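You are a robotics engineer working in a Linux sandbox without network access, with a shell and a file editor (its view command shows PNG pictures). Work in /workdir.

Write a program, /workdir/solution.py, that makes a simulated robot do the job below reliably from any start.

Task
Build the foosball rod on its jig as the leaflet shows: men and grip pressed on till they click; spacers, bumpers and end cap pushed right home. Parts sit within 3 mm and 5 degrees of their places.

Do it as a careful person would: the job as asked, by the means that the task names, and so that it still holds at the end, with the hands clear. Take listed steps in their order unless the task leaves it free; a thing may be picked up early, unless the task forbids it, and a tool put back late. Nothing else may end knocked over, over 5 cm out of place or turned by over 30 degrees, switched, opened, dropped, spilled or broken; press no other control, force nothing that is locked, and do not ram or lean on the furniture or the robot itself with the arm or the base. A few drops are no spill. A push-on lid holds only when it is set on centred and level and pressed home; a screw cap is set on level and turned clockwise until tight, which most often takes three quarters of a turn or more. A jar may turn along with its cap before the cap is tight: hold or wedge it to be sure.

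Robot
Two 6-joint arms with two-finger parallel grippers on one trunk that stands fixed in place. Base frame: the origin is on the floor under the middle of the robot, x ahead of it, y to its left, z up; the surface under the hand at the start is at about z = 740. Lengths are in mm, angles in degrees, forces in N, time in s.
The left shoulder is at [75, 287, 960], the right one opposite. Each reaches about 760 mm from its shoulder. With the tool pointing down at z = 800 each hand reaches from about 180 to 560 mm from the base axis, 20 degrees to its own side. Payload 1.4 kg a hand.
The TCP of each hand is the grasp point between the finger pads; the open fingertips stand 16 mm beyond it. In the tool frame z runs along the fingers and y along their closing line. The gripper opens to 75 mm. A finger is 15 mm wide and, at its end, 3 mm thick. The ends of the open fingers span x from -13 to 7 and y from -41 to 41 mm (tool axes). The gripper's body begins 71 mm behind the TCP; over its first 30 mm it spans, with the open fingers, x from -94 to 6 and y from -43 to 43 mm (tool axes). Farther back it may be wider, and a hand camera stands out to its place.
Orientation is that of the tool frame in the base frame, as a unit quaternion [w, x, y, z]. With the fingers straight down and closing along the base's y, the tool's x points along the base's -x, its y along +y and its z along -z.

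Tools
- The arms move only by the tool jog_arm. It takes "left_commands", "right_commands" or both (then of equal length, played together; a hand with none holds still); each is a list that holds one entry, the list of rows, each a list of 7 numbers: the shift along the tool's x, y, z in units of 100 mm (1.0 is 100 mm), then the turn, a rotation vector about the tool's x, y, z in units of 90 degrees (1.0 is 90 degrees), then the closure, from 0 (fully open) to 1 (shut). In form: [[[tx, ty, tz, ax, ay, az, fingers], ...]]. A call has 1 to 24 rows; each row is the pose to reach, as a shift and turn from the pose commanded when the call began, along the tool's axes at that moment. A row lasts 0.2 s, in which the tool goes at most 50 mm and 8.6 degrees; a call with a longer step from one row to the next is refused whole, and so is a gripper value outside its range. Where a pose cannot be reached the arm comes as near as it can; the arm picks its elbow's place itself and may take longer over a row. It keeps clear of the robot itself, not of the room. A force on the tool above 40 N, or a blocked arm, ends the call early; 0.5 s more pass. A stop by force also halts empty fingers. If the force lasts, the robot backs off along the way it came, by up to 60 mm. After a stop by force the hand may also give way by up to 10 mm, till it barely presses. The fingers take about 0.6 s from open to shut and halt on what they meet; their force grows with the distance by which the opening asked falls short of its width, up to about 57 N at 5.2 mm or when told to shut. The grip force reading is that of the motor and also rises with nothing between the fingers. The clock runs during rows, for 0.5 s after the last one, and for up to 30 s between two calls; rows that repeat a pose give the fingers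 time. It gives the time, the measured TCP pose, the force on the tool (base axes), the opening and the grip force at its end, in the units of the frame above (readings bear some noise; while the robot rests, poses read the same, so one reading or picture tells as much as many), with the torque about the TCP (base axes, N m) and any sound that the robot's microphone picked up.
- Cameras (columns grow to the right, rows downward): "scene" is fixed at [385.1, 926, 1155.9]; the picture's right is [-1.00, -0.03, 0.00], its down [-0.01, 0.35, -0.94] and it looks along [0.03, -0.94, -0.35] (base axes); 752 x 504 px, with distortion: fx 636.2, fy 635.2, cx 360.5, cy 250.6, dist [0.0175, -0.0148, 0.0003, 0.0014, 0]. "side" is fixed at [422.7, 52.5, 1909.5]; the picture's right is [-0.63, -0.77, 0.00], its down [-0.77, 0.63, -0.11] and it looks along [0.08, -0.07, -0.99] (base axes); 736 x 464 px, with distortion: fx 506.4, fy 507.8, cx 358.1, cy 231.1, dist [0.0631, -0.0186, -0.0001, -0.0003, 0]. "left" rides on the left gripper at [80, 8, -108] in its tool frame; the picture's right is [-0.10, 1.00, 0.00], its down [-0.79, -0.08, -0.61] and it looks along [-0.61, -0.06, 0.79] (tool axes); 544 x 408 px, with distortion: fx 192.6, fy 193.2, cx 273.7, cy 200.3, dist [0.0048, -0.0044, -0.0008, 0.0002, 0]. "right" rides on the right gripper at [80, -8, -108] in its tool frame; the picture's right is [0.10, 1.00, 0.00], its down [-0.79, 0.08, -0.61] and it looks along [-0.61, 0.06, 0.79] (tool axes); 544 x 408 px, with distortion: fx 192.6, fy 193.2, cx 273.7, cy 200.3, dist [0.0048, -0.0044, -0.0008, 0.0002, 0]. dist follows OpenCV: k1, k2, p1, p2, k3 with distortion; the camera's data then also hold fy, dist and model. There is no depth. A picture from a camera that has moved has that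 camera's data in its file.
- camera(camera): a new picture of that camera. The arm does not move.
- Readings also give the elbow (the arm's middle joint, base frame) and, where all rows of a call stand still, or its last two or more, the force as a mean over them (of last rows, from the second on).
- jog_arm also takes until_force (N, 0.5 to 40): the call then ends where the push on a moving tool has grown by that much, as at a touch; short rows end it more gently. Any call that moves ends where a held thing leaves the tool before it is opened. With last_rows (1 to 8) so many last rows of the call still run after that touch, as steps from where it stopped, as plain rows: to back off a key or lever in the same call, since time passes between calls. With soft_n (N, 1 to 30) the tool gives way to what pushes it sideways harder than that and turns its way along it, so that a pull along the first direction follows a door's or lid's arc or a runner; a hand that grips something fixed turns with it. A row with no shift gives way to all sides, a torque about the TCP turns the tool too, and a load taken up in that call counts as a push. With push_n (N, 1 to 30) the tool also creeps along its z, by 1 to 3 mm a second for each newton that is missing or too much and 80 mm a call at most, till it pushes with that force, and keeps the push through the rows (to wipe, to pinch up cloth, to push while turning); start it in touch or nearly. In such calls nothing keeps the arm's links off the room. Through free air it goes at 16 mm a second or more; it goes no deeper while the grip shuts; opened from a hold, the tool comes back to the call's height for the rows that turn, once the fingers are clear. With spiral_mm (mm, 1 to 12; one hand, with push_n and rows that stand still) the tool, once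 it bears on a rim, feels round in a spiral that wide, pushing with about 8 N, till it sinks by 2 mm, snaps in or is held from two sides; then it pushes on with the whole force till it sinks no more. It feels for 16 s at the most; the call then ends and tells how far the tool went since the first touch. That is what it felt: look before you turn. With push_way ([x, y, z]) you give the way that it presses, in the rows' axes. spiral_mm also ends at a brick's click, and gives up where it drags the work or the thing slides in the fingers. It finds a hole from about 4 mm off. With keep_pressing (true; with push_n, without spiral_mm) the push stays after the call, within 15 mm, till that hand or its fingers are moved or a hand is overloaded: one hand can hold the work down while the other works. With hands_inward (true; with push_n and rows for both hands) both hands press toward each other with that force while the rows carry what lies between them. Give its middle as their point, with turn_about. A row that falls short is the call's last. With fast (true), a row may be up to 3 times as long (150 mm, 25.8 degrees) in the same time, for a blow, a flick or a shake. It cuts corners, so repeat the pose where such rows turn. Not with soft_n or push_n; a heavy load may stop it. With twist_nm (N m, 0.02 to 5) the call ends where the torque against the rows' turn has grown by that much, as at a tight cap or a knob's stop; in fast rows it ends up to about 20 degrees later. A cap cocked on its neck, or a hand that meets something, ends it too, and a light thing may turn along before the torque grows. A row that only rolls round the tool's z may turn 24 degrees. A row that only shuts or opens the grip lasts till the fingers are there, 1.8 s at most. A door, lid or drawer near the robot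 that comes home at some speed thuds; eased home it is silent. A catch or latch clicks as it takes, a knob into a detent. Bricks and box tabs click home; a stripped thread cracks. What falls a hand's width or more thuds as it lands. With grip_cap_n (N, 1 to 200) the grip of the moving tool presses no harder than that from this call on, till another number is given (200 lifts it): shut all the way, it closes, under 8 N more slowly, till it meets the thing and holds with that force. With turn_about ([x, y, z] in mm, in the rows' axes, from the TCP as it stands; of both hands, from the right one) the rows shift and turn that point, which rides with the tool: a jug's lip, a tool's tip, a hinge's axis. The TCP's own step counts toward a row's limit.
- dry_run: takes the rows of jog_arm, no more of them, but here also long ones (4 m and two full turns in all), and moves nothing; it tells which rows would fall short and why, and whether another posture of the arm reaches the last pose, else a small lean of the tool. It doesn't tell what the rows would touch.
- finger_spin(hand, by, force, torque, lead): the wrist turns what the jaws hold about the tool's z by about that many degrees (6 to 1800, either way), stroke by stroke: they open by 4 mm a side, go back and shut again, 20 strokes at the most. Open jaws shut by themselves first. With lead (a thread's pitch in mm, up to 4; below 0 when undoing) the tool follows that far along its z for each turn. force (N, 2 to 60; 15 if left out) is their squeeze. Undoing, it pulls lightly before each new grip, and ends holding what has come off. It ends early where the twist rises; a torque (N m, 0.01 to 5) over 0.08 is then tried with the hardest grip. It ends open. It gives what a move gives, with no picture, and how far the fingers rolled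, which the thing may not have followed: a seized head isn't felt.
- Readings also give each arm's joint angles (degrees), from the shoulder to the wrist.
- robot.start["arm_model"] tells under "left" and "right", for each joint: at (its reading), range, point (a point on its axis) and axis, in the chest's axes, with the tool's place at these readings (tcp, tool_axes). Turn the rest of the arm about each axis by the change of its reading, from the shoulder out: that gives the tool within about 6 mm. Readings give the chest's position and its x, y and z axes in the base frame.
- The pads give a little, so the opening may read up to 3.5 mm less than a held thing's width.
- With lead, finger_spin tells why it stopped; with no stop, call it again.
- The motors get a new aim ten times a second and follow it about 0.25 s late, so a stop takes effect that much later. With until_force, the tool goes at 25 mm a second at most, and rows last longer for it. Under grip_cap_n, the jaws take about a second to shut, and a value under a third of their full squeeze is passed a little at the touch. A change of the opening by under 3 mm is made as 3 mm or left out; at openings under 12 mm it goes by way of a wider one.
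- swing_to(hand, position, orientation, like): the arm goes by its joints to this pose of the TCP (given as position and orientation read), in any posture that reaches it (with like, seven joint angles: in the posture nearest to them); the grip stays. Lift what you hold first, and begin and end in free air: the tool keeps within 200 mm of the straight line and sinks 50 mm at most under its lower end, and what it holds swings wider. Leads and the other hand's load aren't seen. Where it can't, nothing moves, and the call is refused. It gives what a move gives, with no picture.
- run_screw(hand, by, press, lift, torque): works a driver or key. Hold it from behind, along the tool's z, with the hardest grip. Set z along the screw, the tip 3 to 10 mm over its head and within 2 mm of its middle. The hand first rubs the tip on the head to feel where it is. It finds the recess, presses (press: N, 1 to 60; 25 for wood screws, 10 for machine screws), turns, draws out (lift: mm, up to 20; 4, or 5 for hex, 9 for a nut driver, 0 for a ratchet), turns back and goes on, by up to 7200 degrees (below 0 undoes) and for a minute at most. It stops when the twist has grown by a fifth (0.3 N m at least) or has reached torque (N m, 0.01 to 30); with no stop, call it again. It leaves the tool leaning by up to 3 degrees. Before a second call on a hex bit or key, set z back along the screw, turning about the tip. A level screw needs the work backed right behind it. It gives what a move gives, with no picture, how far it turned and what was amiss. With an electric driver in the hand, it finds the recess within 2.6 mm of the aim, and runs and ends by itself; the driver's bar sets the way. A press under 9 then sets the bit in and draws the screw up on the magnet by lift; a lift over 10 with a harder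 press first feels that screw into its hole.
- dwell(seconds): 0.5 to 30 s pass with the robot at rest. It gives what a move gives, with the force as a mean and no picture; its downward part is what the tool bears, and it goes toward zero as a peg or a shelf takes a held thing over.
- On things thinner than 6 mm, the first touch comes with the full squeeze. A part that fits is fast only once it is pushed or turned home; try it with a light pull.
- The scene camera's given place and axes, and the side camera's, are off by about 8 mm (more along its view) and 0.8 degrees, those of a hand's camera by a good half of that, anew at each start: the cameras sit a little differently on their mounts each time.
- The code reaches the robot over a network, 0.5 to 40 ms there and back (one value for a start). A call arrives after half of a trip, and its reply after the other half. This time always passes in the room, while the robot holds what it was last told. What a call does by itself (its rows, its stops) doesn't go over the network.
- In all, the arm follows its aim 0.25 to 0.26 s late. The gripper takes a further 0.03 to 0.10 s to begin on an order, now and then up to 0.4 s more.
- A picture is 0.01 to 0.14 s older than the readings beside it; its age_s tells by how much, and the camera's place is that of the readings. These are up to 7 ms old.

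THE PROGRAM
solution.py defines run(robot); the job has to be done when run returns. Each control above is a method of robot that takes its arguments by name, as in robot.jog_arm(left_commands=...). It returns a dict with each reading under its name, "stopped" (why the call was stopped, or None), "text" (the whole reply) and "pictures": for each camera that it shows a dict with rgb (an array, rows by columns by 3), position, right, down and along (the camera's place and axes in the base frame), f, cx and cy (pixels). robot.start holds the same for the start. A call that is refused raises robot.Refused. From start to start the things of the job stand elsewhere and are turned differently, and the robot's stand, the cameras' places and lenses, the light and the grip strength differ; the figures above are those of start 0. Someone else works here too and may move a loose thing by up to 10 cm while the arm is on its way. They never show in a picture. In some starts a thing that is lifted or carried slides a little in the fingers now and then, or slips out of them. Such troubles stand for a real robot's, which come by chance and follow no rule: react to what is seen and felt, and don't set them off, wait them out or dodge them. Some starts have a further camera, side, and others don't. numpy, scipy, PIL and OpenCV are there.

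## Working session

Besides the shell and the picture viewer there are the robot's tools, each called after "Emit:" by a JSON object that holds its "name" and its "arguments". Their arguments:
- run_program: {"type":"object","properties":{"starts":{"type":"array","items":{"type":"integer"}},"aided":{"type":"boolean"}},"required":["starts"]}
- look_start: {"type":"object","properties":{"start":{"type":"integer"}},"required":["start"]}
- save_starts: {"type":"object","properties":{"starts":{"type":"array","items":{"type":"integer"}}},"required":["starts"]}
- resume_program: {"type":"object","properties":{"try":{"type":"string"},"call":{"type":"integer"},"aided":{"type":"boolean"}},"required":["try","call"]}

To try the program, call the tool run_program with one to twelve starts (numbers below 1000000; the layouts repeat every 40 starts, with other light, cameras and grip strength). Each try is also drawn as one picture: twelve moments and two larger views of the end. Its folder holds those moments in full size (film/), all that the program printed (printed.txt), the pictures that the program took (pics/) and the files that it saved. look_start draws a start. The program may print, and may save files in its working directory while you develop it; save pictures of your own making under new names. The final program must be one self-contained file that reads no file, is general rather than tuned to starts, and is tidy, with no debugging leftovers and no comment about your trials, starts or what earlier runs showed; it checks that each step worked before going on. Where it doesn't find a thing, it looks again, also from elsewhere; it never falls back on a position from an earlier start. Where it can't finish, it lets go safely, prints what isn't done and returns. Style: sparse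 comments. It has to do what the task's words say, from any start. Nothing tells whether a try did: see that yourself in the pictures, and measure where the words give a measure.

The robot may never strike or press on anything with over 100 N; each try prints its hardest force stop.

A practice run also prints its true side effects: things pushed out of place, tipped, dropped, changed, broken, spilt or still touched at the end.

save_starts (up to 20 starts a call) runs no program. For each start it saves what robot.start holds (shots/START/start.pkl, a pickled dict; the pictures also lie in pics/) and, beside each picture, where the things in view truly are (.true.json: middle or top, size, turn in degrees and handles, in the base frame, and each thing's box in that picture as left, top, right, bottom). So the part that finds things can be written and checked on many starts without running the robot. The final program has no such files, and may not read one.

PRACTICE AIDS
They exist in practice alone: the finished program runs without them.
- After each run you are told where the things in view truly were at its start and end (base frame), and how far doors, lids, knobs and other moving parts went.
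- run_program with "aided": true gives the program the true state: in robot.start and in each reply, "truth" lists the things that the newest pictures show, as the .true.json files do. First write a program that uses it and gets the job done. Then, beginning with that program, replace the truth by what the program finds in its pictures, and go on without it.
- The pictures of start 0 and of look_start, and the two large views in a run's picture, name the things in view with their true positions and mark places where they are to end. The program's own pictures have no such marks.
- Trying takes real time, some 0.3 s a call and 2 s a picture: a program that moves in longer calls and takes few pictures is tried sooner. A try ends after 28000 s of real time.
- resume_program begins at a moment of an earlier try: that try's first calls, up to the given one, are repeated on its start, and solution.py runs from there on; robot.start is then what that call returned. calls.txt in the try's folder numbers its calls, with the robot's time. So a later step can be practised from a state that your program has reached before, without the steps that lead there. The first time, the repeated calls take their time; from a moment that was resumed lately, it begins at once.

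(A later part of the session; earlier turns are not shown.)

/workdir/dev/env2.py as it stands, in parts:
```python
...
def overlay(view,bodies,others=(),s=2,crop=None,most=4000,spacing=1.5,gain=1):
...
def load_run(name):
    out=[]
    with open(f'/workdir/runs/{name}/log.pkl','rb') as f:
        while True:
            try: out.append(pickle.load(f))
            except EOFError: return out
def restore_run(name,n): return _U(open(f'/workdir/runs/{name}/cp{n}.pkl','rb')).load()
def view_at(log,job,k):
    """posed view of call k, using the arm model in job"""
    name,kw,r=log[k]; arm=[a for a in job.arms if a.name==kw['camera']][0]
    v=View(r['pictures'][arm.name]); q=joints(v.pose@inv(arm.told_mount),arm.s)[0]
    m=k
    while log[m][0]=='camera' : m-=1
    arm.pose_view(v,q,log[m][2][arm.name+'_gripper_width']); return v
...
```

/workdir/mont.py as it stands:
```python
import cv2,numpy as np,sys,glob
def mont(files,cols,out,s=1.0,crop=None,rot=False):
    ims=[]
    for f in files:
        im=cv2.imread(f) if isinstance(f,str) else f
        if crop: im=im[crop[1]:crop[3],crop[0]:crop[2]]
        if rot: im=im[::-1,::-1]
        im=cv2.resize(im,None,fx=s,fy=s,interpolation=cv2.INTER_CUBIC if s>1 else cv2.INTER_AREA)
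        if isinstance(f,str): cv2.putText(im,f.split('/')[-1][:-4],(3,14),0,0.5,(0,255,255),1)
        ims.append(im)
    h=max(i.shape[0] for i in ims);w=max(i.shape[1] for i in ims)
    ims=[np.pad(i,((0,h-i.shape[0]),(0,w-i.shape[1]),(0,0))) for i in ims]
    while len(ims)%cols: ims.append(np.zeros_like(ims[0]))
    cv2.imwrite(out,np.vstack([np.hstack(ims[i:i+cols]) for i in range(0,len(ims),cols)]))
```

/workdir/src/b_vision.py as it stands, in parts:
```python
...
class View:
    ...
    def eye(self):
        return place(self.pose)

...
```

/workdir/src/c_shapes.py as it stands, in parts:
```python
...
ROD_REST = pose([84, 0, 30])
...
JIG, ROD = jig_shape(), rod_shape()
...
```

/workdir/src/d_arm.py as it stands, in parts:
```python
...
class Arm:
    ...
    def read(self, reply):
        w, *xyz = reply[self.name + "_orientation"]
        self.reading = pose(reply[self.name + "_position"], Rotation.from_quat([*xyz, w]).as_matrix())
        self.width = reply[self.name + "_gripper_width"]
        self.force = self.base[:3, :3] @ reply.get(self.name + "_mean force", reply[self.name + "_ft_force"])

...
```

Emit:
{"name": "run_program", "arguments": {"starts": [160,161,162,163,164,165,166,167,168,169,170,171]}}

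```text
start 160: the program ran to its end; ended at 1346 s after 921 calls; force stops 0; side effects: none; picture: runs/035_start160/film.png
truly, at the start (base frame, mm): plain man shell middle [363.0, 291.0, 747.0], turned 36.0 degrees; plain man shell middle [444.0, 150.0, 747.0], turned -96.0 degrees; plain man shell middle [591.0, 377.0, 747.0], turned -125.0 degrees; plain man shell middle [435.0, 76.0, 747.0], turned -104.0 degrees; plain man shell middle [440.0, -4.0, 747.0], turned -99.0 degrees; spare foosball rod middle [679.0, -30.0, 770.0], turned 0.0 degrees; spacer ring middle [414.0, 351.0, 758.0], turned 172.0 degrees; rod bumper middle [410.0, 390.0, 769.0], turned -28.0 degrees; rod end cap middle [474.0, 365.0, 768.0], turned 90.0 degrees; spacer ring middle [445.0, -412.0, 757.0], turned 166.0 degrees; rod bumper middle [410.0, -450.0, 769.0], turned 24.0 degrees; striped man shell middle [424.0, -69.0, 747.0], turned -87.0 degrees; striped man shell middle [447.0, -121.0, 747.0], turned -90.0 degrees; striped man shell middle [427.0, -194.0, 747.0], turned -99.0 degrees; striped man shell middle [448.0, -253.0, 747.0], turned -89.0 degrees; striped man shell middle [569.0, -392.0, 747.0], turned 74.0 degrees
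truly, at the end (base frame, mm): plain man shell middle [578.0, -150.0, 781.0], turned -90.0 degrees; plain man shell middle [577.0, 210.0, 781.0], turned -90.0 degrees; plain man shell middle [577.0, -30.0, 781.0], turned -90.0 degrees; plain man shell middle [577.0, 90.0, 781.0], turned -90.0 degrees; plain man shell middle [578.0, -270.0, 781.0], turned -90.0 degrees; spare foosball rod middle [595.0, -30.0, 788.0], turned -180.0 degrees; spacer ring middle [595.0, 231.0, 787.0], turned -179.0 degrees; rod bumper middle [595.0, 247.0, 787.0], turned -179.0 degrees; rod end cap middle [594.0, 429.0, 787.0], turned 179.0 degrees; spacer ring middle [595.0, -291.0, 787.0], turned -180.0 degrees; rod bumper middle [596.0, -306.0, 787.0], turned 0.0 degrees; striped man shell middle [577.0, 90.0, 795.0], turned -90.0 degrees; striped man shell middle [577.0, -30.0, 795.0], turned -90.0 degrees; striped man shell middle [578.0, -270.0, 795.0], turned -89.0 degrees; striped man shell middle [578.0, -150.0, 795.0], turned -89.0 degrees; striped man shell middle [577.0, 210.0, 795.0], turned -89.0 degrees
Trouble with the plain shells: the plain shell isn't where it was expected.
Trouble with the left spacer: the spacer slipped out of the hand.
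Trouble with the left spacer: the spacer sits badly in the hand.
Trouble with the left bumper: the bumper sticks on the rod's end.
Trouble with the right grip: the grip is the wrong way round.
Trouble with the right grip: the grip is the wrong way round.
== end 921 t=1345.9 cpu=90

start 161: the program ran to its end; ended at 1050 s after 726 calls; force stops 0; side effects: none; picture: runs/035_start161/film.png
truly, at the start (base frame, mm): plain man shell middle [349.0, 354.0, 747.0], turned 157.0 degrees; plain man shell middle [429.0, 357.0, 747.0], turned -172.0 degrees; plain man shell middle [531.0, 542.0, 747.0], turned 100.0 degrees; plain man shell middle [374.0, 227.0, 747.0], turned 100.0 degrees; plain man shell middle [399.0, 135.0, 747.0], turned -85.0 degrees; spare foosball rod middle [629.0, 120.0, 770.0], turned 0.0 degrees; spacer ring middle [360.0, 485.0, 769.0], turned 180.0 degrees; rod bumper middle [360.0, 540.0, 769.0], turned -28.0 degrees; rod end cap middle [424.0, 515.0, 768.0], turned 90.0 degrees; spacer ring middle [360.0, -245.0, 769.0], turned 0.0 degrees; rod bumper middle [360.0, -300.0, 769.0], turned 24.0 degrees; striped man shell middle [376.0, -23.0, 747.0], turned -87.0 degrees; striped man shell middle [382.0, -169.0, 747.0], turned -83.0 degrees; striped man shell middle [367.0, 51.0, 747.0], turned -86.0 degrees; striped man shell middle [381.0, -92.0, 747.0], turned -79.0 degrees; striped man shell middle [522.0, -279.0, 747.0], turned 132.0 degrees
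truly, at the end (base frame, mm): plain man shell middle [527.0, 240.0, 781.0], turned -90.0 degrees; plain man shell middle [527.0, 360.0, 781.0], turned -90.0 degrees; plain man shell middle [528.0, 0.0, 781.0], turned -90.0 degrees; plain man shell middle [528.0, -120.0, 781.0], turned -90.0 degrees; plain man shell middle [527.0, 120.0, 781.0], turned -90.0 degrees; spare foosball rod middle [545.0, 121.0, 788.0], turned -180.0 degrees; spacer ring middle [544.0, 382.0, 787.0], turned -180.0 degrees; rod bumper middle [544.0, 397.0, 787.0], turned -180.0 degrees; rod end cap middle [544.0, 580.0, 787.0], turned -180.0 degrees; spacer ring middle [546.0, -140.0, 787.0], turned -180.0 degrees; rod bumper middle [546.0, -155.0, 787.0], turned 0.0 degrees; striped man shell middle [527.0, 241.0, 795.0], turned -90.0 degrees; striped man shell middle [528.0, -120.0, 795.0], turned -89.0 degrees; striped man shell middle [527.0, 361.0, 795.0], turned -90.0 degrees; striped man shell middle [528.0, 0.0, 795.0], turned -90.0 degrees; striped man shell middle [527.0, 120.0, 795.0], turned -89.0 degrees
== end 726 t=1050.0 cpu=73

start 162: the program ran to its end; ended at 1303 s after 884 calls; force stops 0; side effects: none; picture: runs/035_start162/film.png
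truly, at the start (base frame, mm): plain man shell middle [578.0, 373.0, 747.0], turned 141.0 degrees; plain man shell middle [442.0, 186.0, 747.0], turned -21.0 degrees; plain man shell middle [419.0, 91.0, 747.0], turned 90.0 degrees; plain man shell middle [452.0, 21.0, 747.0], turned -90.0 degrees; plain man shell middle [439.0, -61.0, 747.0], turned -71.0 degrees; spare foosball rod middle [679.0, -80.0, 770.0], turned 0.0 degrees; spacer ring middle [443.0, 315.0, 749.0], turned 78.0 degrees; rod bumper middle [472.0, 355.0, 758.0], turned 35.0 degrees; rod end cap middle [474.0, 315.0, 768.0], turned 90.0 degrees; spacer ring middle [410.0, -445.0, 769.0], turned 0.0 degrees; rod bumper middle [438.0, -478.0, 758.0], turned 11.0 degrees; striped man shell middle [452.0, -130.0, 747.0], turned -92.0 degrees; striped man shell middle [449.0, -195.0, 747.0], turned -90.0 degrees; striped man shell middle [443.0, -245.0, 747.0], turned -90.0 degrees; striped man shell middle [426.0, -309.0, 747.0], turned -83.0 degrees; striped man shell middle [603.0, -535.0, 747.0], turned 29.0 degrees
truly, at the end (base frame, mm): plain man shell middle [577.0, 40.0, 781.0], turned -90.0 degrees; plain man shell middle [577.0, 160.0, 781.0], turned -90.0 degrees; plain man shell middle [577.0, -80.0, 781.0], turned -90.0 degrees; plain man shell middle [578.0, -200.0, 781.0], turned -90.0 degrees; plain man shell middle [578.0, -320.0, 781.0], turned -90.0 degrees; spare foosball rod middle [595.0, -79.0, 788.0], turned -180.0 degrees; spacer ring middle [594.0, 182.0, 787.0], turned -180.0 degrees; rod bumper middle [595.0, 198.0, 787.0], turned 0.0 degrees; rod end cap middle [594.0, 379.0, 787.0], turned -180.0 degrees; spacer ring middle [596.0, -340.0, 787.0], turned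 0.0 degrees; rod bumper middle [596.0, -356.0, 787.0], turned 0.0 degrees; striped man shell middle [577.0, 40.0, 795.0], turned -89.0 degrees; striped man shell middle [577.0, -80.0, 795.0], turned -90.0 degrees; striped man shell middle [578.0, -320.0, 795.0], turned -89.0 degrees; striped man shell middle [578.0, -200.0, 795.0], turned -90.0 degrees; striped man shell middle [577.0, 160.0, 795.0], turned -89.0 degrees
Trouble with the plain shells: the plain shell doesn't go home.
Trouble with the left spacer: the spacer sits badly in the hand.
== end 884 t=1303.0 cpu=94

start 163: the program ran to its end; ended at 1013 s after 695 calls; force stops 0; side effects: none; picture: runs/035_start163/film.png
truly, at the start (base frame, mm): plain man shell middle [614.0, 330.0, 747.0], turned 129.0 degrees; plain man shell middle [608.0, 488.0, 747.0], turned -64.0 degrees; plain man shell middle [481.0, 161.0, 747.0], turned 123.0 degrees; plain man shell middle [472.0, 76.0, 747.0], turned -87.0 degrees; plain man shell middle [502.0, 3.0, 747.0], turned -90.0 degrees; spare foosball rod middle [729.0, -30.0, 770.0], turned 0.0 degrees; spacer ring middle [460.0, 335.0, 769.0], turned 180.0 degrees; rod bumper middle [460.0, 386.0, 769.0], turned 137.0 degrees; rod end cap middle [524.0, 365.0, 768.0], turned 90.0 degrees; spacer ring middle [460.0, -395.0, 769.0], turned 0.0 degrees; rod bumper middle [495.0, -458.0, 758.0], turned 180.0 degrees; striped man shell middle [479.0, -64.0, 747.0], turned -110.0 degrees; striped man shell middle [463.0, -203.0, 747.0], turned 98.0 degrees; striped man shell middle [431.0, -435.0, 747.0], turned 11.0 degrees; striped man shell middle [651.0, -470.0, 747.0], turned -21.0 degrees; striped man shell middle [477.0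, -310.0, 747.0], turned -84.0 degrees
truly, at the end (base frame, mm): plain man shell middle [627.0, -30.0, 781.0], turned -90.0 degrees; plain man shell middle [627.0, 90.0, 781.0], turned -90.0 degrees; plain man shell middle [627.0, -150.0, 781.0], turned -90.0 degrees; plain man shell middle [627.0, 210.0, 781.0], turned -90.0 degrees; plain man shell middle [627.0, -270.0, 781.0], turned -90.0 degrees; spare foosball rod middle [645.0, -29.0, 788.0], turned 180.0 degrees; spacer ring middle [645.0, 233.0, 787.0], turned 180.0 degrees; rod bumper middle [645.0, 249.0, 787.0], turned 180.0 degrees; rod end cap middle [645.0, 430.0, 787.0], turned 180.0 degrees; spacer ring middle [644.0, -290.0, 787.0], turned 0.0 degrees; rod bumper middle [644.0, -306.0, 787.0], turned 180.0 degrees; striped man shell middle [627.0, 210.0, 795.0], turned -90.0 degrees; striped man shell middle [627.0, 90.0, 795.0], turned -90.0 degrees; striped man shell middle [627.0, -30.0, 795.0], turned -90.0 degrees; striped man shell middle [627.0, -150.0, 795.0], turned -90.0 degrees; striped man shell middle [627.0, -270.0, 795.0], turned -91.0 degrees
Trouble with the striped shells: the striped shell slipped out of the hand.
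== end 695 t=1012.9 cpu=72

start 164: the program ran to its end; ended at 1060 s after 744 calls; force stops 0; side effects: none; picture: runs/035_start164/film.png
truly, at the start (base frame, mm): plain man shell middle [335.0, 209.0, 747.0], turned -82.0 degrees; plain man shell middle [329.0, 101.0, 747.0], turned -102.0 degrees; plain man shell middle [493.0, 313.0, 747.0], turned -156.0 degrees; plain man shell middle [336.0, 26.0, 747.0], turned -93.0 degrees; plain man shell middle [332.0, -43.0, 747.0], turned -82.0 degrees; spare foosball rod middle [579.0, -80.0, 770.0], turned 0.0 degrees; spacer ring middle [338.0, 280.0, 757.0], turned 18.0 degrees; rod bumper middle [320.0, 298.0, 760.0], turned -78.0 degrees; rod end cap middle [374.0, 315.0, 768.0], turned 90.0 degrees; spacer ring middle [310.0, -445.0, 769.0], turned 0.0 degrees; rod bumper middle [307.0, -495.0, 770.0], turned 158.0 degrees; striped man shell middle [341.0, -113.0, 747.0], turned -84.0 degrees; striped man shell middle [344.0, -186.0, 747.0], turned -88.0 degrees; striped man shell middle [341.0, -277.0, 747.0], turned -91.0 degrees; striped man shell middle [288.0, -381.0, 747.0], turned -28.0 degrees; striped man shell middle [311.0, -600.0, 747.0], turned 8.0 degrees
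truly, at the end (base frame, mm): plain man shell middle [477.0, 160.0, 781.0], turned -90.0 degrees; plain man shell middle [477.0, -80.0, 781.0], turned -90.0 degrees; plain man shell middle [477.0, 40.0, 781.0], turned -90.0 degrees; plain man shell middle [478.0, -320.0, 781.0], turned -90.0 degrees; plain man shell middle [477.0, -200.0, 781.0], turned -90.0 degrees; spare foosball rod middle [495.0, -79.0, 788.0], turned -180.0 degrees; spacer ring middle [495.0, 182.0, 787.0], turned -180.0 degrees; rod bumper middle [494.0, 197.0, 787.0], turned 0.0 degrees; rod end cap middle [494.0, 381.0, 787.0], turned 3.0 degrees; spacer ring middle [496.0, -340.0, 787.0], turned 1.0 degrees; rod bumper middle [496.0, -355.0, 787.0], turned 1.0 degrees; striped man shell middle [477.0, 160.0, 795.0], turned -90.0 degrees; striped man shell middle [477.0, -80.0, 795.0], turned -89.0 degrees; striped man shell middle [478.0, -320.0, 795.0], turned -90.0 degrees; striped man shell middle [477.0, -200.0, 795.0], turned -90.0 degrees; striped man shell middle [477.0, 40.0, 795.0], turned -90.0 degrees
Trouble with the striped shells: the striped shell slipped out of the hand.
== end 744 t=1060.0 cpu=66

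start 165: the program ran to its end; ended at 1051 s after 719 calls; force stops 0; side effects: none; picture: runs/035_start165/film.png
truly, at the start (base frame, mm): plain man shell middle [456.0, 288.0, 747.0], turned 12.0 degrees; plain man shell middle [592.0, 408.0, 747.0], turned -40.0 degrees; plain man shell middle [423.0, 186.0, 747.0], turned -80.0 degrees; plain man shell middle [435.0, 105.0, 747.0], turned -96.0 degrees; plain man shell middle [429.0, 35.0, 747.0], turned -84.0 degrees; spare foosball rod middle [679.0, 20.0, 770.0], turned 0.0 degrees; spacer ring middle [410.0, 385.0, 769.0], turned 180.0 degrees; rod bumper middle [394.0, 411.0, 753.0], turned -112.0 degrees; rod end cap middle [474.0, 415.0, 768.0], turned 90.0 degrees; spacer ring middle [410.0, -345.0, 769.0], turned 0.0 degrees; rod bumper middle [410.0, -400.0, 769.0], turned 24.0 degrees; striped man shell middle [443.0, -46.0, 747.0], turned -85.0 degrees; striped man shell middle [565.0, -438.0, 747.0], turned 23.0 degrees; striped man shell middle [431.0, -113.0, 747.0], turned -78.0 degrees; striped man shell middle [434.0, -219.0, 747.0], turned -81.0 degrees; striped man shell middle [575.0, -322.0, 747.0], turned 100.0 degrees
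truly, at the end (base frame, mm): plain man shell middle [578.0, 260.0, 781.0], turned -90.0 degrees; plain man shell middle [577.0, 20.0, 781.0], turned -90.0 degrees; plain man shell middle [578.0, 140.0, 781.0], turned -90.0 degrees; plain man shell middle [577.0, -100.0, 781.0], turned -90.0 degrees; plain man shell middle [577.0, -220.0, 781.0], turned -90.0 degrees; spare foosball rod middle [595.0, 21.0, 788.0], turned 1.0 degrees; spacer ring middle [596.0, 282.0, 787.0], turned 180.0 degrees; rod bumper middle [595.0, 297.0, 787.0], turned 0.0 degrees; rod end cap middle [596.0, 479.0, 787.0], turned 180.0 degrees; spacer ring middle [594.0, -240.0, 787.0], turned 0.0 degrees; rod bumper middle [594.0, -255.0, 787.0], turned 0.0 degrees; striped man shell middle [577.0, 20.0, 795.0], turned -90.0 degrees; striped man shell middle [578.0, 140.0, 795.0], turned -90.0 degrees; striped man shell middle [577.0, -100.0, 795.0], turned -91.0 degrees; striped man shell middle [577.0, -220.0, 795.0], turned -90.0 degrees; striped man shell middle [578.0, 260.0, 795.0], turned -90.0 degrees
Trouble with the left bumper: the bumper sticks on the rod's end.
== end 719 t=1050.7 cpu=66

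start 166: the program ran to its end; ended at 966 s after 669 calls; force stops 0; side effects: none; picture: runs/035_start166/film.png
truly, at the start (base frame, mm): plain man shell middle [623.0, 479.0, 747.0], turned -144.0 degrees; plain man shell middle [642.0, 303.0, 747.0], turned 81.0 degrees; plain man shell middle [498.0, 232.0, 747.0], turned -105.0 degrees; plain man shell middle [481.0, 103.0, 747.0], turned -58.0 degrees; plain man shell middle [481.0, 18.0, 747.0], turned -84.0 degrees; spare foosball rod middle [729.0, -30.0, 770.0], turned 0.0 degrees; spacer ring middle [464.0, 353.0, 758.0], turned 176.0 degrees; rod bumper middle [509.0, 394.0, 758.0], turned 0.0 degrees; rod end cap middle [524.0, 365.0, 768.0], turned 90.0 degrees; spacer ring middle [460.0, -390.0, 769.0], turned 1.0 degrees; rod bumper middle [458.0, -458.0, 771.0], turned -51.0 degrees; striped man shell middle [478.0, -50.0, 747.0], turned -95.0 degrees; striped man shell middle [479.0, -140.0, 747.0], turned 85.0 degrees; striped man shell middle [601.0, -427.0, 747.0], turned 148.0 degrees; striped man shell middle [487.0, -251.0, 747.0], turned -105.0 degrees; striped man shell middle [425.0, -424.0, 747.0], turned 8.0 degrees
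truly, at the end (base frame, mm): plain man shell middle [627.0, -30.0, 781.0], turned -90.0 degrees; plain man shell middle [628.0, -150.0, 781.0], turned -90.0 degrees; plain man shell middle [627.0, 210.0, 781.0], turned -90.0 degrees; plain man shell middle [627.0, 90.0, 781.0], turned -90.0 degrees; plain man shell middle [628.0, -270.0, 781.0], turned -90.0 degrees; spare foosball rod middle [645.0, -29.0, 788.0], turned -180.0 degrees; spacer ring middle [644.0, 232.0, 787.0], turned -180.0 degrees; rod bumper middle [644.0, 247.0, 787.0], turned 0.0 degrees; rod end cap middle [644.0, 429.0, 787.0], turned -180.0 degrees; spacer ring middle [646.0, -290.0, 787.0], turned 0.0 degrees; rod bumper middle [646.0, -305.0, 787.0], turned 0.0 degrees; striped man shell middle [628.0, -150.0, 795.0], turned -90.0 degrees; striped man shell middle [627.0, 90.0, 795.0], turned -90.0 degrees; striped man shell middle [627.0, 210.0, 795.0], turned -90.0 degrees; striped man shell middle [628.0, -270.0, 795.0], turned -90.0 degrees; striped man shell middle [627.0, -30.0, 795.0], turned -90.0 degrees
== end 669 t=965.5 cpu=69

start 167: the program ran to its end; ended at 1011 s after 732 calls; force stops 0; side effects: none; picture: runs/035_start167/film.png
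truly, at the start (base frame, mm): plain man shell middle [633.0, 304.0, 747.0], turned 106.0 degrees; plain man shell middle [608.0, 461.0, 747.0], turned 153.0 degrees; plain man shell middle [494.0, 201.0, 747.0], turned 27.0 degrees; plain man shell middle [480.0, 103.0, 747.0], turned -92.0 degrees; plain man shell middle [487.0, 43.0, 747.0], turned -77.0 degrees; spare foosball rod middle [729.0, -30.0, 770.0], turned 0.0 degrees; spacer ring middle [460.0, 335.0, 769.0], turned 180.0 degrees; rod bumper middle [460.0, 390.0, 769.0], turned -28.0 degrees; rod end cap middle [524.0, 367.0, 768.0], turned -180.0 degrees; spacer ring middle [477.0, -413.0, 758.0], turned -7.0 degrees; rod bumper middle [460.0, -450.0, 769.0], turned 24.0 degrees; striped man shell middle [468.0, -75.0, 747.0], turned -78.0 degrees; striped man shell middle [485.0, -142.0, 747.0], turned -89.0 degrees; striped man shell middle [470.0, -193.0, 747.0], turned -88.0 degrees; striped man shell middle [495.0, -273.0, 747.0], turned -81.0 degrees; striped man shell middle [664.0, -446.0, 747.0], turned 176.0 degrees
truly, at the end (base frame, mm): plain man shell middle [627.0, -30.0, 781.0], turned -90.0 degrees; plain man shell middle [627.0, 90.0, 781.0], turned -90.0 degrees; plain man shell middle [628.0, -150.0, 781.0], turned -90.0 degrees; plain man shell middle [627.0, 210.0, 781.0], turned -90.0 degrees; plain man shell middle [628.0, -270.0, 781.0], turned -90.0 degrees; spare foosball rod middle [645.0, -29.0, 788.0], turned -180.0 degrees; spacer ring middle [645.0, 234.0, 787.0], turned -180.0 degrees; rod bumper middle [644.0, 249.0, 787.0], turned -180.0 degrees; rod end cap middle [644.0, 429.0, 787.0], turned -180.0 degrees; spacer ring middle [646.0, -290.0, 787.0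], turned 0.0 degrees; rod bumper middle [646.0, -306.0, 787.0], turned 0.0 degrees; striped man shell middle [627.0, 210.0, 795.0], turned -89.0 degrees; striped man shell middle [627.0, 90.0, 795.0], turned -89.0 degrees; striped man shell middle [628.0, -270.0, 795.0], turned -90.0 degrees; striped man shell middle [627.0, -30.0, 795.0], turned -90.0 degrees; striped man shell middle [628.0, -150.0, 795.0], turned -90.0 degrees
== end 732 t=1010.7 cpu=65

start 168: the program ran to its end; ended at 952 s after 654 calls; force stops 0; side effects: none; picture: runs/035_start168/film.png
truly, at the start (base frame, mm): plain man shell middle [554.0, 558.0, 747.0], turned 167.0 degrees; plain man shell middle [382.0, 401.0, 747.0], turned 47.0 degrees; plain man shell middle [373.0, 279.0, 747.0], turned -95.0 degrees; plain man shell middle [388.0, 216.0, 747.0], turned -90.0 degrees; plain man shell middle [375.0, 164.0, 747.0], turned -96.0 degrees; spare foosball rod middle [629.0, 120.0, 770.0], turned 0.0 degrees; spacer ring middle [364.0, 510.0, 749.0], turned 101.0 degrees; rod bumper middle [400.0, 540.0, 758.0], turned -8.0 degrees; rod end cap middle [424.0, 515.0, 768.0], turned 90.0 degrees; spacer ring middle [360.0, -245.0, 769.0], turned 0.0 degrees; rod bumper middle [357.0, -338.0, 754.0], turned 114.0 degrees; striped man shell middle [381.0, 91.0, 747.0], turned -85.0 degrees; striped man shell middle [391.0, -13.0, 747.0], turned -89.0 degrees; striped man shell middle [352.0, -92.0, 747.0], turned 53.0 degrees; striped man shell middle [536.0, -271.0, 747.0], turned 129.0 degrees; striped man shell middle [396.0, -180.0, 747.0], turned 99.0 degrees
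truly, at the end (base frame, mm): plain man shell middle [528.0, -120.0, 781.0], turned -90.0 degrees; plain man shell middle [527.0, 240.0, 781.0], turned -90.0 degrees; plain man shell middle [527.0, 360.0, 781.0], turned -90.0 degrees; plain man shell middle [528.0, 0.0, 781.0], turned -90.0 degrees; plain man shell middle [527.0, 120.0, 781.0], turned -90.0 degrees; spare foosball rod middle [545.0, 121.0, 788.0], turned -180.0 degrees; spacer ring middle [544.0, 382.0, 787.0], turned 0.0 degrees; rod bumper middle [544.0, 398.0, 787.0], turned 0.0 degrees; rod end cap middle [544.0, 580.0, 787.0], turned -180.0 degrees; spacer ring middle [546.0, -140.0, 787.0], turned 0.0 degrees; rod bumper middle [546.0, -156.0, 787.0], turned 0.0 degrees; striped man shell middle [527.0, 240.0, 795.0], turned -90.0 degrees; striped man shell middle [527.0, 120.0, 795.0], turned -90.0 degrees; striped man shell middle [528.0, -120.0, 795.0], turned -90.0 degrees; striped man shell middle [527.0, 360.0, 795.0], turned -90.0 degrees; striped man shell middle [528.0, 0.0, 795.0], turned -90.0 degrees
== end 654 t=951.6 cpu=66

start 169: the program ran to its end; ended at 1077 s after 641 calls; force stops 0; side effects: none; picture: runs/035_start169/film.png
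truly, at the start (base frame, mm): plain man shell middle [506.0, 229.0, 747.0], turned -98.0 degrees; plain man shell middle [478.0, 157.0, 747.0], turned -93.0 degrees; plain man shell middle [445.0, 57.0, 747.0], turned 163.0 degrees; plain man shell middle [637.0, 334.0, 747.0], turned -11.0 degrees; plain man shell middle [479.0, -96.0, 747.0], turned -77.0 degrees; spare foosball rod middle [729.0, -80.0, 770.0], turned 0.0 degrees; spacer ring middle [466.0, 303.0, 758.0], turned -162.0 degrees; rod bumper middle [460.0, 340.0, 769.0], turned -28.0 degrees; rod end cap middle [524.0, 315.0, 768.0], turned 90.0 degrees; spacer ring middle [460.0, -445.0, 769.0], turned 0.0 degrees; rod bumper middle [460.0, -500.0, 769.0], turned 24.0 degrees; striped man shell middle [481.0, -165.0, 747.0], turned -90.0 degrees; striped man shell middle [417.0, -435.0, 747.0], turned -1.0 degrees; striped man shell middle [487.0, -254.0, 747.0], turned -83.0 degrees; striped man shell middle [497.0, -335.0, 747.0], turned -91.0 degrees; striped man shell middle [667.0, -425.0, 747.0], turned 81.0 degrees
truly, at the end (base frame, mm): plain man shell middle [484.0, 39.0, 747.0], turned -89.0 degrees; plain man shell middle [508.0, 180.0, 747.0], turned -90.0 degrees; plain man shell middle [496.0, 121.0, 747.0], turned -89.0 degrees; plain man shell middle [637.0, 334.0, 747.0], turned -11.0 degrees; plain man shell middle [627.0, -321.0, 781.0], turned -90.0 degrees; spare foosball rod middle [729.0, -80.0, 770.0], turned 0.0 degrees; spacer ring middle [466.0, 303.0, 758.0], turned -162.0 degrees; rod bumper middle [460.0, 340.0, 769.0], turned -28.0 degrees; rod end cap middle [524.0, 315.0, 768.0], turned 90.0 degrees; spacer ring middle [460.0, -445.0, 769.0], turned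 0.0 degrees; rod bumper middle [460.0, -500.0, 769.0], turned 24.0 degrees; striped man shell middle [481.0, -165.0, 747.0], turned -90.0 degrees; striped man shell middle [417.0, -435.0, 747.0], turned -1.0 degrees; striped man shell middle [487.0, -254.0, 747.0], turned -83.0 degrees; striped man shell middle [497.0, -335.0, 747.0], turned -91.0 degrees; striped man shell middle [667.0, -425.0, 747.0], turned 81.0 degrees
Trouble with the plain shells: the plain shell doesn't go home.
Trouble with the plain shells: the plain shell doesn't go home.
Trouble with the plain shells: the plain shell doesn't go home.
Trouble with the plain shells: the plain shell isn't where it was expected.
Trouble with the plain shells: the plain shell doesn't go home.
Trouble with the plain shells: the plain shell isn't where it was expected.
Trouble with the plain shells: the plain shell isn't where it was expected.
Trouble with the plain shells: the plain shell doesn't go home.
Trouble with the plain shells: the plain shell doesn't go home.
Trouble with the plain shells: the plain shell isn't where it was expected.
Not done: the plain shells, the rod, the striped shells, the left spacer, the right spacer, the left bumper, the right bumper, the left end cap, the right grip, the last check
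== end 641 t=1076.7 cpu=186

start 170: the program ran to its end; ended at 1213 s after 847 calls; force stops 0; side effects: none; picture: runs/035_start170/film.png
truly, at the start (base frame, mm): plain man shell middle [560.0, 411.0, 747.0], turned -111.0 degrees; plain man shell middle [476.0, 326.0, 747.0], turned -83.0 degrees; plain man shell middle [457.0, 240.0, 747.0], turned 77.0 degrees; plain man shell middle [484.0, 166.0, 747.0], turned -76.0 degrees; plain man shell middle [494.0, 105.0, 747.0], turned -92.0 degrees; spare foosball rod middle [729.0, 70.0, 770.0], turned 0.0 degrees; spacer ring middle [460.0, 435.0, 769.0], turned 180.0 degrees; rod bumper middle [489.0, 506.0, 754.0], turned 40.0 degrees; rod end cap middle [524.0, 465.0, 768.0], turned 90.0 degrees; spacer ring middle [460.0, -295.0, 769.0], turned 0.0 degrees; rod bumper middle [460.0, -350.0, 769.0], turned 24.0 degrees; striped man shell middle [486.0, 41.0, 747.0], turned 81.0 degrees; striped man shell middle [629.0, -334.0, 747.0], turned 35.0 degrees; striped man shell middle [462.0, -54.0, 747.0], turned -143.0 degrees; striped man shell middle [492.0, -150.0, 747.0], turned -94.0 degrees; striped man shell middle [477.0, -216.0, 747.0], turned -95.0 degrees
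truly, at the end (base frame, mm): plain man shell middle [627.0, 310.0, 781.0], turned -90.0 degrees; plain man shell middle [627.0, 190.0, 781.0], turned -90.0 degrees; plain man shell middle [628.0, -50.0, 781.0], turned -90.0 degrees; plain man shell middle [627.0, 70.0, 781.0], turned -90.0 degrees; plain man shell middle [628.0, -170.0, 781.0], turned -90.0 degrees; spare foosball rod middle [645.0, 71.0, 788.0], turned -180.0 degrees; spacer ring middle [645.0, 335.0, 787.0], turned -180.0 degrees; rod bumper middle [645.0, 350.0, 787.0], turned 0.0 degrees; rod end cap middle [644.0, 529.0, 787.0], turned -180.0 degrees; spacer ring middle [646.0, -190.0, 787.0], turned 0.0 degrees; rod bumper middle [646.0, -205.0, 787.0], turned 0.0 degrees; striped man shell middle [627.0, 70.0, 795.0], turned -90.0 degrees; striped man shell middle [627.0, 190.0, 795.0], turned -90.0 degrees; striped man shell middle [627.0, 310.0, 795.0], turned -90.0 degrees; striped man shell middle [628.0, -50.0, 795.0], turned -90.0 degrees; striped man shell middle [628.0, -170.0, 795.0], turned -89.0 degrees
Trouble with the left end cap: the end cap slipped out of the hand.
== end 847 t=1213.0 cpu=87

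start 171: the program ran to its end; ended at 1001 s after 660 calls; force stops 0; side effects: none; picture: runs/035_start171/film.png
truly, at the start (base frame, mm): plain man shell middle [495.0, 343.0, 747.0], turned 112.0 degrees; plain man shell middle [517.0, 448.0, 747.0], turned 97.0 degrees; plain man shell middle [392.0, 234.0, 747.0], turned 105.0 degrees; plain man shell middle [388.0, 145.0, 747.0], turned -91.0 degrees; plain man shell middle [371.0, 51.0, 747.0], turned -91.0 degrees; spare foosball rod middle [629.0, 20.0, 770.0], turned 0.0 degrees; spacer ring middle [373.0, 401.0, 758.0], turned -180.0 degrees; rod bumper middle [360.0, 440.0, 769.0], turned -28.0 degrees; rod end cap middle [424.0, 415.0, 768.0], turned 90.0 degrees; spacer ring middle [365.0, -361.0, 758.0], turned 5.0 degrees; rod bumper middle [360.0, -400.0, 769.0], turned 24.0 degrees; striped man shell middle [379.0, -14.0, 747.0], turned -94.0 degrees; striped man shell middle [381.0, -91.0, 747.0], turned -92.0 degrees; striped man shell middle [395.0, -152.0, 747.0], turned -102.0 degrees; striped man shell middle [390.0, -250.0, 747.0], turned -80.0 degrees; striped man shell middle [551.0, -349.0, 747.0], turned 139.0 degrees
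truly, at the end (base frame, mm): plain man shell middle [527.0, -100.0, 781.0], turned -90.0 degrees; plain man shell middle [527.0, 20.0, 781.0], turned -90.0 degrees; plain man shell middle [528.0, -220.0, 781.0], turned -90.0 degrees; plain man shell middle [527.0, 140.0, 781.0], turned -90.0 degrees; plain man shell middle [527.0, 260.0, 781.0], turned -90.0 degrees; spare foosball rod middle [545.0, 21.0, 788.0], turned -180.0 degrees; spacer ring middle [544.0, 283.0, 787.0], turned -180.0 degrees; rod bumper middle [544.0, 298.0, 787.0], turned -180.0 degrees; rod end cap middle [544.0, 480.0, 787.0], turned 179.0 degrees; spacer ring middle [546.0, -240.0, 787.0], turned -180.0 degrees; rod bumper middle [546.0, -255.0, 787.0], turned 0.0 degrees; striped man shell middle [527.0, 260.0, 795.0], turned -89.0 degrees; striped man shell middle [528.0, -220.0, 795.0], turned -90.0 degrees; striped man shell middle [527.0, 20.0, 795.0], turned -89.0 degrees; striped man shell middle [527.0, -100.0, 795.0], turned -90.0 degrees; striped man shell middle [527.0, 140.0, 795.0], turned -90.0 degrees
== end 660 t=1000.7 cpu=63
```

```bash
cd /workdir; sed -n 1,175p runs/035_start169/log.txt | cut -c1-190
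```

```text
jig [ 659. -103.  754.]
    travel [ 0.2  0.1 -1.4  0.3  0.3 -0.3]
    [pic 3]    travel [ 0.7  0.4 -1.7 -0.3 -0.3  0.1]
    [pic 5]    travel [-1.2  0.   0.4 -0.1 -0.3  0.3]
    [pic 7]mount [-2.1 -3.8  3.8 -0.5 -0.2  0. ]
    look left 0.43 900 [ -9.3  -8.  -26.2   2.2   1.1  -3.2] sd [0.47 0.96 0.62]
    look left 0.44 900 [-6.8 -2.6 -2.  -0.3 -0.1  0.3] sd [0.57 0.63 0.91]
    look left 0.45 900 [-0.3  5.8  1.   0.2 -0.2  0.2] sd [0.59 0.6  1.08]
    look left 0.42 900 [ 0.4  0.5 -0.1  0.1 -0.1 -0.1] sd [0.47 0.79 0.53]
    travel [ 0.9 -0.6 -2.4  0.1 -0.  -0.1]
    [pic 9]    travel [-2.6  0.3  0.6  0.1  0.2  0.1]
    [pic 11]    travel [-1.1  0.4  1.9  0.1  0.3 -0.1]
    [pic 13]mount [-0.1 -3.1  0.4 -0.1 -0.  -0.4]
    look right 0.48 900 [-14.   25.6 -12.7   2.6  -1.3  -1. ] sd [0.49 0.62 0.54]
    look right 0.46 900 [-3.1 -0.9  0.1  0.1 -0.3 -0.1] sd [0.55 0.52 0.83]
    look right 0.41 900 [ 0.9  2.2  0.8  0.  -0.1  0.1] sd [0.57 0.48 1.07]
    look right 0.48 900 [ 0.2  0.2 -0.1 -0.  -0.   0. ] sd [0.45 0.56 0.44]
   shell [-230. -355.    7.] 90 0.46 0.26 0.62 0.18
   shell [-150. -255.    7.] 0 0.48 0.20 0.63 0.17
   shell [-160.  -172.5    7. ] 6 0.45 0.20 0.62 0.18
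   shell [-200.  175.    7.] 252 0.46 0.19 0.19 0.14
   shell [  17.5 -345.     7. ] 174 0.38 0.27 0.48 0.25
   shell [ -5.  447.5   7. ] 258 0.26 0.53 0.22 0.32
   shell [-167.5  275.     7. ] 354 0.68 0.18 0.38 0.14
   shell [-165.  -85.    7.] 0 0.29 0.18 0.35 0.14
   shell [-137.5  347.5    7. ] 354 0.44 0.20 0.30 0.19
   shell [-165.  -15.    7.] 12 0.31 0.15 0.19 0.11
   shell [-167.5   20.     7. ] 12 0.37 0.13 0.23 0.12
   shell [-205.   177.5   19. ] 252 0.50 0.22 0.28 0.15 0.28 0.20 0.26 0.11 0.29 0.17 0.45 0.12 0.21 0.13 0.14 0.14
   shell [-210.  180.   34.] 252 0.50 0.22 0.31 0.14 0.29 0.11 0.19 0.13 0.30 0.17 0.44 0.16 0.18 0.14 0.26 0.08
   shell [-142.5  347.5   19. ] 354 0.46 0.21 0.31 0.16 0.06 0.14 0.29 0.14 0.31 0.19 0.40 0.16 0.21 0.14 0.08 0.15
   shell [-142.5  347.5   19. ] 354 0.46 0.21 0.31 0.16 0.06 0.14 0.29 0.14 0.31 0.19 0.40 0.16 0.21 0.14 0.08 0.15
   shell [-150.   347.5   34. ] 354 0.46 0.22 0.31 0.16 0.20 0.15 0.29 0.14 0.32 0.16 0.40 0.14 0.25 0.14 0.20 0.16
   shell [-32.5 445.   34. ] 78 0.56 0.32 0.32 0.22 0.36 0.16 0.36 0.31 0.33 0.24 0.49 0.21 0.25 0.26 0.27 0.20
   shell [-142.5  347.5   19. ] 354 0.46 0.21 0.31 0.16 0.06 0.14 0.29 0.14 0.31 0.19 0.40 0.16 0.21 0.14 0.08 0.15
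   shell [-150.   347.5   34. ] 354 0.46 0.22 0.31 0.16 0.20 0.15 0.29 0.14 0.32 0.16 0.40 0.14 0.25 0.14 0.20 0.16
   shell [  17.5 -345.     7. ] 174 0.02 -0.27 0.31 -1.16 -0.06 -0.41 -0.47 -0.59 0.35 -1.18 -0.03 -0.69 -0.82 -0.42 -0.39 -0.69
   shell [  17.5 -345.     7. ] 174 0.02 -0.27 0.31 -1.16 -0.06 -0.41 -0.47 -0.59 0.35 -1.18 -0.03 -0.69 -0.82 -0.42 -0.39 -0.69
   shell [   5. -340.   19.] 180 0.38 0.23 0.38 -0.04 0.09 -0.08 0.02 -0.42 0.52 0.33 0.31 0.14 -0.04 -0.52 -0.09 -0.16
   shell [-177.5  -27.5   34. ] 12 0.24 0.17 0.22 0.12 0.16 0.12 0.19 0.10 0.22 0.17 0.23 0.12 0.18 0.07 0.16 0.11
   shell [-177.5  -27.5   34. ] 12 0.24 0.17 0.22 0.12 0.16 0.12 0.19 0.10 0.22 0.17 0.23 0.12 0.18 0.07 0.16 0.11
   shell [-165.  -85.    7.] 0 0.29 -0.07 0.36 -0.17 -0.01 -0.47 0.21 -0.10 0.43 0.08 0.24 -0.12 0.19 -0.15 -0.01 0.10
   shell [-167.5  -87.5   19. ] 0 0.30 0.09 0.35 -0.17 0.18 0.12 0.20 -0.24 0.43 0.08 0.25 -0.06 0.19 -0.10 0.16 0.10
   shell [-177.5  -27.5   34. ] 12 0.24 0.20 0.24 0.12 0.17 0.12 0.20 0.10
   shell [-182.5  -35.    52. ] 12 0.21 0.18 0.18 0.15 0.12 0.15 0.14 0.12
   shell [-170.   -22.5   19. ] 12 0.40 0.18 0.22 0.12 0.14 -0.18 0.18 0.09
      end [ 0. -1. -0.] 0.00 0.1
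      end [-0.  1.  0.] 0.22 0.4
      end [0. 1. 0.] 0.21 0.3
      end [-0. -1. -0.] 0.00 0.1
    cradled grip [-119. -395.   28.] [ 0.04 -1.   -0.03] 0.53 0.52
   tube [-120. -412.   26.] grip [-121. -395.   31.] [-0.01  1.    0.  ] area 2308 fit 0.53 272
   tube [-188. -364.   26.] spacer [-185. -364.   30.] [ 0.01  1.   -0.02] area 281 fit 0.53 299
   tube [-188.  420.   26.] spacer [-186.  419.   36.] [ 0.29 -0.96 -0.02] area 186 fit 0.59 219
      end [-0.3 -0.2  0.9] -0.11 2.5
      end [ 0.3  0.2 -0.9] 0.00 0.1
   tube [-188. -420.   26.] cap [-185. -418.   30.] [ 0.26  0.17 -0.95] area 433 fit 0.45 130
   tube [-188. -420.   26.] bumper [-185. -420.   30.] [-0.02  1.   -0.03] area 494 fit 0.61 277
      end [-0.3 -0.1  0.9] -0.14 2.5
      end [ 0.3  0.1 -0.9] 0.00 0.1
   tube [-184.  456.   26.] cap [-189.  456.   42.] [ 0.31  0.07 -0.95] area 329 fit 0.52 87
   tube [-184.  456.   26.] bumper [-188.  455.   40.] [ 0.02 -0.99 -0.11] area 331 fit 0.51 205
      end [-0.5 -0.1  0.8] -0.14 2.4
      end [ 0.5  0.1 -0.8] 0.00 0.1
   tube [-120.  432.   26.] cap [-124.  434.   34.] [ 0.55  0.05 -0.83] area 532 fit 0.52 110
   tube [-120.  432.   26.] bumper [-127.  431.   38.] [-0.87 -0.06 -0.48] area 536 fit 0.48 277
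    travel [-1.7 -0.  -0.4 -0.   0.3 -0.2]
    [pic 15]    look left 0.32 900 [ 1.5 -3.5  0.9  0.2 -0.4 -0.1] sd [0.24 0.71 0.65]
    travel [ 0.4 -0.1  1.1 -0.  -0.2 -0.3]
    [pic 17]    look left 0.39 900 [ 3.3 -2.4  3.3 -0.1  0.   0. ] sd [0.22 0.45 0.49]
    travel [-0.  -1.   0.7  0.   0.  -0. ]
    [pic 19]    look left 0.33 900 [-4.9  0.1  0.1 -0.2 -0.4  0.1] sd [0.23 0.45 0.52]
    travel [ 0.2 -0.4  0.2  0.1  0.2  0.1]
    [pic 22]    look left 0.38 900 [ 0.1  2.   0.8  0.1  0.2 -0.1] sd [0.34 0.58 0.73]
    travel [-0.3  0.2  0.2  0.1 -0.  -0. ]
    [pic 24]    look left 0.40 900 [ 3.1  1.3  0.9  0.2 -0.1  0.1] sd [0.28 0.55 0.4 ]
    travel [ 0.5 -0.4  1.  -0.1 -0.1 -0.3]
    [pic 26]    look left 0.41 900 [ 4.8  0.2 -1.9  0.   0.8  0.1] sd [0.3  0.51 0.6 ]
    travel [-2.1  0.2  0.4 -0.   0.2  0.3]
    [pic 29]    look left 0.40 773 [ 1.5 -2.4  1.7 -0.2  0.2 -0. ] sd [0.33 0.4  0.44]
    travel [-1.1  0.4 -1.7  0.   0.3 -0. ]
    [pic 31]    look left 0.39 900 [ 0.8  1.8  0.3  0.2  0.  -0.1] sd [0.41 0.39 0.6 ]
    travel [ 0.6  0.   0.1  0.1 -0.2 -0. ]
    [pic 33]    look left 0.35 649 [ 0.5 -0.7  1.5  0.2  0.1 -0.2] sd [0.22 0.4  0.47]
    travel [-0.4 -1.2 -0.2 -0.3 -0.   0.3]
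    [pic 35]    look right 0.39 900 [ 1.3  0.5  2.1 -0.2  0.2  0.1] sd [0.19 0.22 0.27]
    travel [ 1.  -0.4  0.1  0.2 -0.1 -0.1]
    [pic 37]    look right 0.39 882 [ 1.1 -0.5  0.1 -0.3  0.4 -0.2] sd [0.11 0.1  0.13]
    travel [ 1.4  1.  -1.4 -0.   0.2 -0.1]
    [pic 40]    look right 0.52 900 [-1.1  0.5  0.2 -0.3  0.7 -0. ] sd [0.19 0.33 0.48]
    travel [ 0.2  0.8  0.2 -0.  -0.2 -0.1]
    [pic 42]    look right 0.50 900 [ 0.2 -1.   0.1  0.1 -0.3 -0.2] sd [0.26 0.41 0.37]
    travel [ 1.2  0.7  0.8  0.1 -0.2 -0. ]
    [pic 44]    look right 0.47 900 [ 0.4 -0.3  1.5  0.4  0.3 -0.2] sd [0.24 0.34 0.58]
    travel [-0.2  0.4  0.7  0.2 -0.2 -0.1]
    [pic 47]    look right 0.45 554 [-1.2 -2.2  0.5 -0.2  0.3 -0.2] sd [0.35 0.28 0.62]
    travel [ 0.6  0.2 -2.6 -0.   0.   0.1]
    [pic 49]    look right 0.43 900 [-0.8 -1.1  0.1 -0.  -0.1 -0.1] sd [0.25 0.27 0.51]
    travel [-0.7  0.  -1.7 -0.   0.4 -0. ]
    [pic 51]    look right 0.51 500 [-1.2  0.2  1.7 -0.1  0.  -0.2] sd [0.29 0.32 0.51]
    travel [ 0.1  0.6  0.7  0.1 -0.4  0.2]
    [pic 54]    look left 0.31 491 [ 0.  -0.8 -0.1 -0.  -0.  -0. ] sd [0.35 0.57 0.72]
    travel [-1.6 -0.9 -2.5 -0.4  0.4 -0.1]
    [pic 56]    look left 0.40 900 [ 0.4 -0.9  1.3  0.   0.2 -0. ] sd [0.34 0.47 0.68]
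    travel [ 1.  -1.5  1.5 -0.  -0.3 -0.1]
    [pic 58]    look left 0.32 419 [ 1.  -1.6 -0.9 -0.1 -0.1  0. ] sd [0.29 0.53 0.63]
   shell [-165.  -85.    7.] 0 0.45 0.20 0.65 0.15
   shell [-202.5  175.     7. ] 252 0.67 0.18 0.32 0.13
   shell [-165.  -15.    7.] 12 0.61 0.15 0.37 0.14
   shell [  17.5 -345.     7. ] 174 0.29 0.17 0.48 0.22
   shell [-167.5  277.5    7. ] 354 0.56 0.13 0.34 0.13
   shell [-137.5  347.5    7. ] 354 0.54 0.17 0.26 0.12
   shell [ -5.  452.5   7. ] 78 0.65 0.22 0.29 0.21
   shell [  17.5 -345.     7. ] 174 0.49 0.19 0.32 0.02 -0.26 -0.50 -0.14 -0.31
   shell [   5. -345.   19.] 174 0.49 0.30 0.33 0.17 -0.21 0.10 0.19 -0.49
   shell [ -12.5 -347.5   34. ] 174 0.19 0.25 0.15 0.10 0.09 0.10 0.07 0.09
      end [ 0. -1.  0.] 0.00 0.1
      end [-0.  1. -0.] 0.10 0.4
      end [0. 1. 0.] 0.23 0.4
      end [-0. -1. -0.] 0.00 0.1
    cradled grip [-119. -395.   27.] [ 0.02 -1.    0.02] 0.50 0.49
   tube [-124. -364.   26.] grip [-120. -395.   29.] [ 0.01  1.   -0.02] area 2119 fit 0.50 343
   tube [-184. -364.   26.] spacer [-185. -365.   30.] [ 0.01  1.   -0.  ] area 425 fit 0.56 313
   tube [-176.  424.   26.] spacer [-180.  424.   24.] [ 0.32 -0.94 -0.11] area 253 fit 0.47 351
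      end [ 0.  -1.  -0.1] -0.05 2.1
      end [-0.   1.   0.1] -0.14 1.4
   tube [-120.  432.   26.] cap [-120.  431.   28.] [ 0.07 -0.99 -0.15] area 670 fit 0.58 174
   tube [-120.  432.   26.] bumper [-122.  428.   30.] [-0.99  0.01 -0.12] area 637 fit 0.49 296
      end [ 0.1 -0.  -1. ] 0.00 0.1
      end [-0.1  0.   1. ] -0.15 9.9
   tube [-188. -420.   26.] cap [-185. -420.   24.] [ 0.   -0.02 -1.  ] area 378 fit 0.36 130
   tube [-188. -420.   26.] bumper [-185. -420.   29.] [-0.    1.   -0.01] area 444 fit 0.61 293
      end [ 0.1  0.1 -1. ] 0.00 0.1
      end [-0.1 -0.1  1. ] -0.13 15.0
   tube [-184.  456.   26.] cap [-184.  462.   30.] [ 0.13  0.12 -0.98] area 539 fit 0.43 129
   tube [-184.  456.   26.] bumper [-185.  461.   34.] [ 0.02  1.   -0.02] area 604 fit 0.61 235
missing []
== checkpoint 58 t=140.0 cpu=69
plain at [-149.  -12.] 13 right grasp 6 -> 0
    travel [-1.6 -0.9  0.2 -0.5  0.3 -0.1]
    [pic 60]    look right 0.45 900 [-0.3  0.4  0.3 -0.  -0.2  0.1] sd [0.34 0.45 0.32]
    refind 0.57 264 [-0.9 -0.2  0.5  0.1  0.1 -0. ]
    [pic 62]    look right 0.44 900 [ 0.2 -1.4  0.3  0.   0.1 -0.2] sd [0.32 0.34 0.25]
    refind 0.57 230 [ 0.4  0.1 -0.2 -0.1 -0.4 -0.1]
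    settle 1 [[-0.4, -0.5, 0.5]]
    settle 0 [[-0.1, -0.8, 0.7]]
    gripped 29.1 0 [ 0.5  0.9 -0.6 -0.3  0.3  0.4]
    [pic 68]    in hand 0 0.63 215 [-0.4 -0.  -0.2  0.2  0.4 -0.3] 0.63 0.63 0.63 0.63 0.63
    look right 0.41 900 [ 0.3 -0.3  0.7  0.  -0.1 -0. ] sd [0.29 0.35 0.24]
    travel [-0.   0.4  0.8  0.1  0.3  0.1]
    [pic 70]    in hand 0 0.57 216 [-0.5 -0.  -0.2 -0.4  0.2  0.3] 0.57 0.57 0.57 0.57 0.57
    look right 0.40 900 [ 0.2  0.2  0.3 -0.1  0.2  0. ] sd [0.15 0.11 0.16]
    settle 1 [[0.1, 0.2, 1.0]]
    [pic 73]    in hand 0 0.56 202 [-0.1 -0.1 -0.8 -0.5 -0.1  0.1] 0.56 0.56 0.56
    look right 0.39 900 [-0.   1.   0.1 -0.1 -0.1  0.1] sd [0.12 0.1  0.14]
    over [-0.8 -1.1 -1.2  0.3 -0.1  0. ]
    settle 4 [[0.2, -0.0, -0.0]]
    [pic 78]    in hand 0 0.57 215 [-0.6  0.   0.   0.  -0.3  0.2] 0.57 0.56 0.57
    look right 0.39 900 [ 0.1  0.4  0.3 -0.  -0.   0. ] sd [0.12 0.09 0.13]
    over [ 0.8  0.  -1.  -0.1 -0.4 -0.3]
    [pic 80]    in hand 0 0.57 210 [-0.8  0.   0.4  0.1 -0.1  0.2] 0.57 0.57 0.57
    look right 0.41 900 [-0.2 -0.3 -0.7  0.  -0.   0. ] sd [0.11 0.09 0.13]
    down [ 0.8  0.4 -0.1 -0.3  1.2  0.1] [-3.4 -0.3  3.1]
    [pic 84]    look right 0.41 900 [ 0.5 -0.4  1.1 -0.1 -0.  -0. ] sd [0.19 0.14 0.19]
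    refind 0.60 264 [-0.2 -0.6 -0.4  0.   0.7 -0.2]
    left at [-0.2 -0.6 -0.7  0.   0.7 -0.2]
== checkpoint 84 t=182.8 cpu=72
plain at [-210.  158.] -107 left grasp 7 -> 4
    travel [ 0.4  1.6 -0.6 -0.  -0.1  0.2]
    [pic 87]    look left 0.40 900 [-1.3  2.1 -0.2 -0.1 -0.1  0.1] sd [0.35 0.78 0.55]
    refind 0.76 234 [ 0.6 -1.3  2.   0.4  1.7 -0.2]
    [pic 89]    look left 0.46 785 [ 0.4  0.1  1.9 -0.1  0.1  0.1] sd [0.37 0.63 0.41]
    refind 0.78 244 [-0.2  0.2 -2.   0.1 -0.1  0.1]
    settle 1 [[0.0, 0.1, 0.7]]
    settle 0 [[0.7, 0.2, 0.8]]
```

```bash
cd /workdir; cat > dev/t44.py <<'EOF'
exec(open('/workdir/dev/env2.py').read())
name='035_start169'; log=load_run(name); job=restore_run(name,58)
ims=[]
for k in (3,7,9,13):
    v=view_at(log,job,k); ims.append(overlay(v,[(JIG,np.eye(4)),(ROD,ROD_REST)],s=1.5,gain=1.3,spacing=4))
mont(ims,2,'/workdir/v/a.png')
EOF
python3 dev/t44.py
```

```text
(no output)
```

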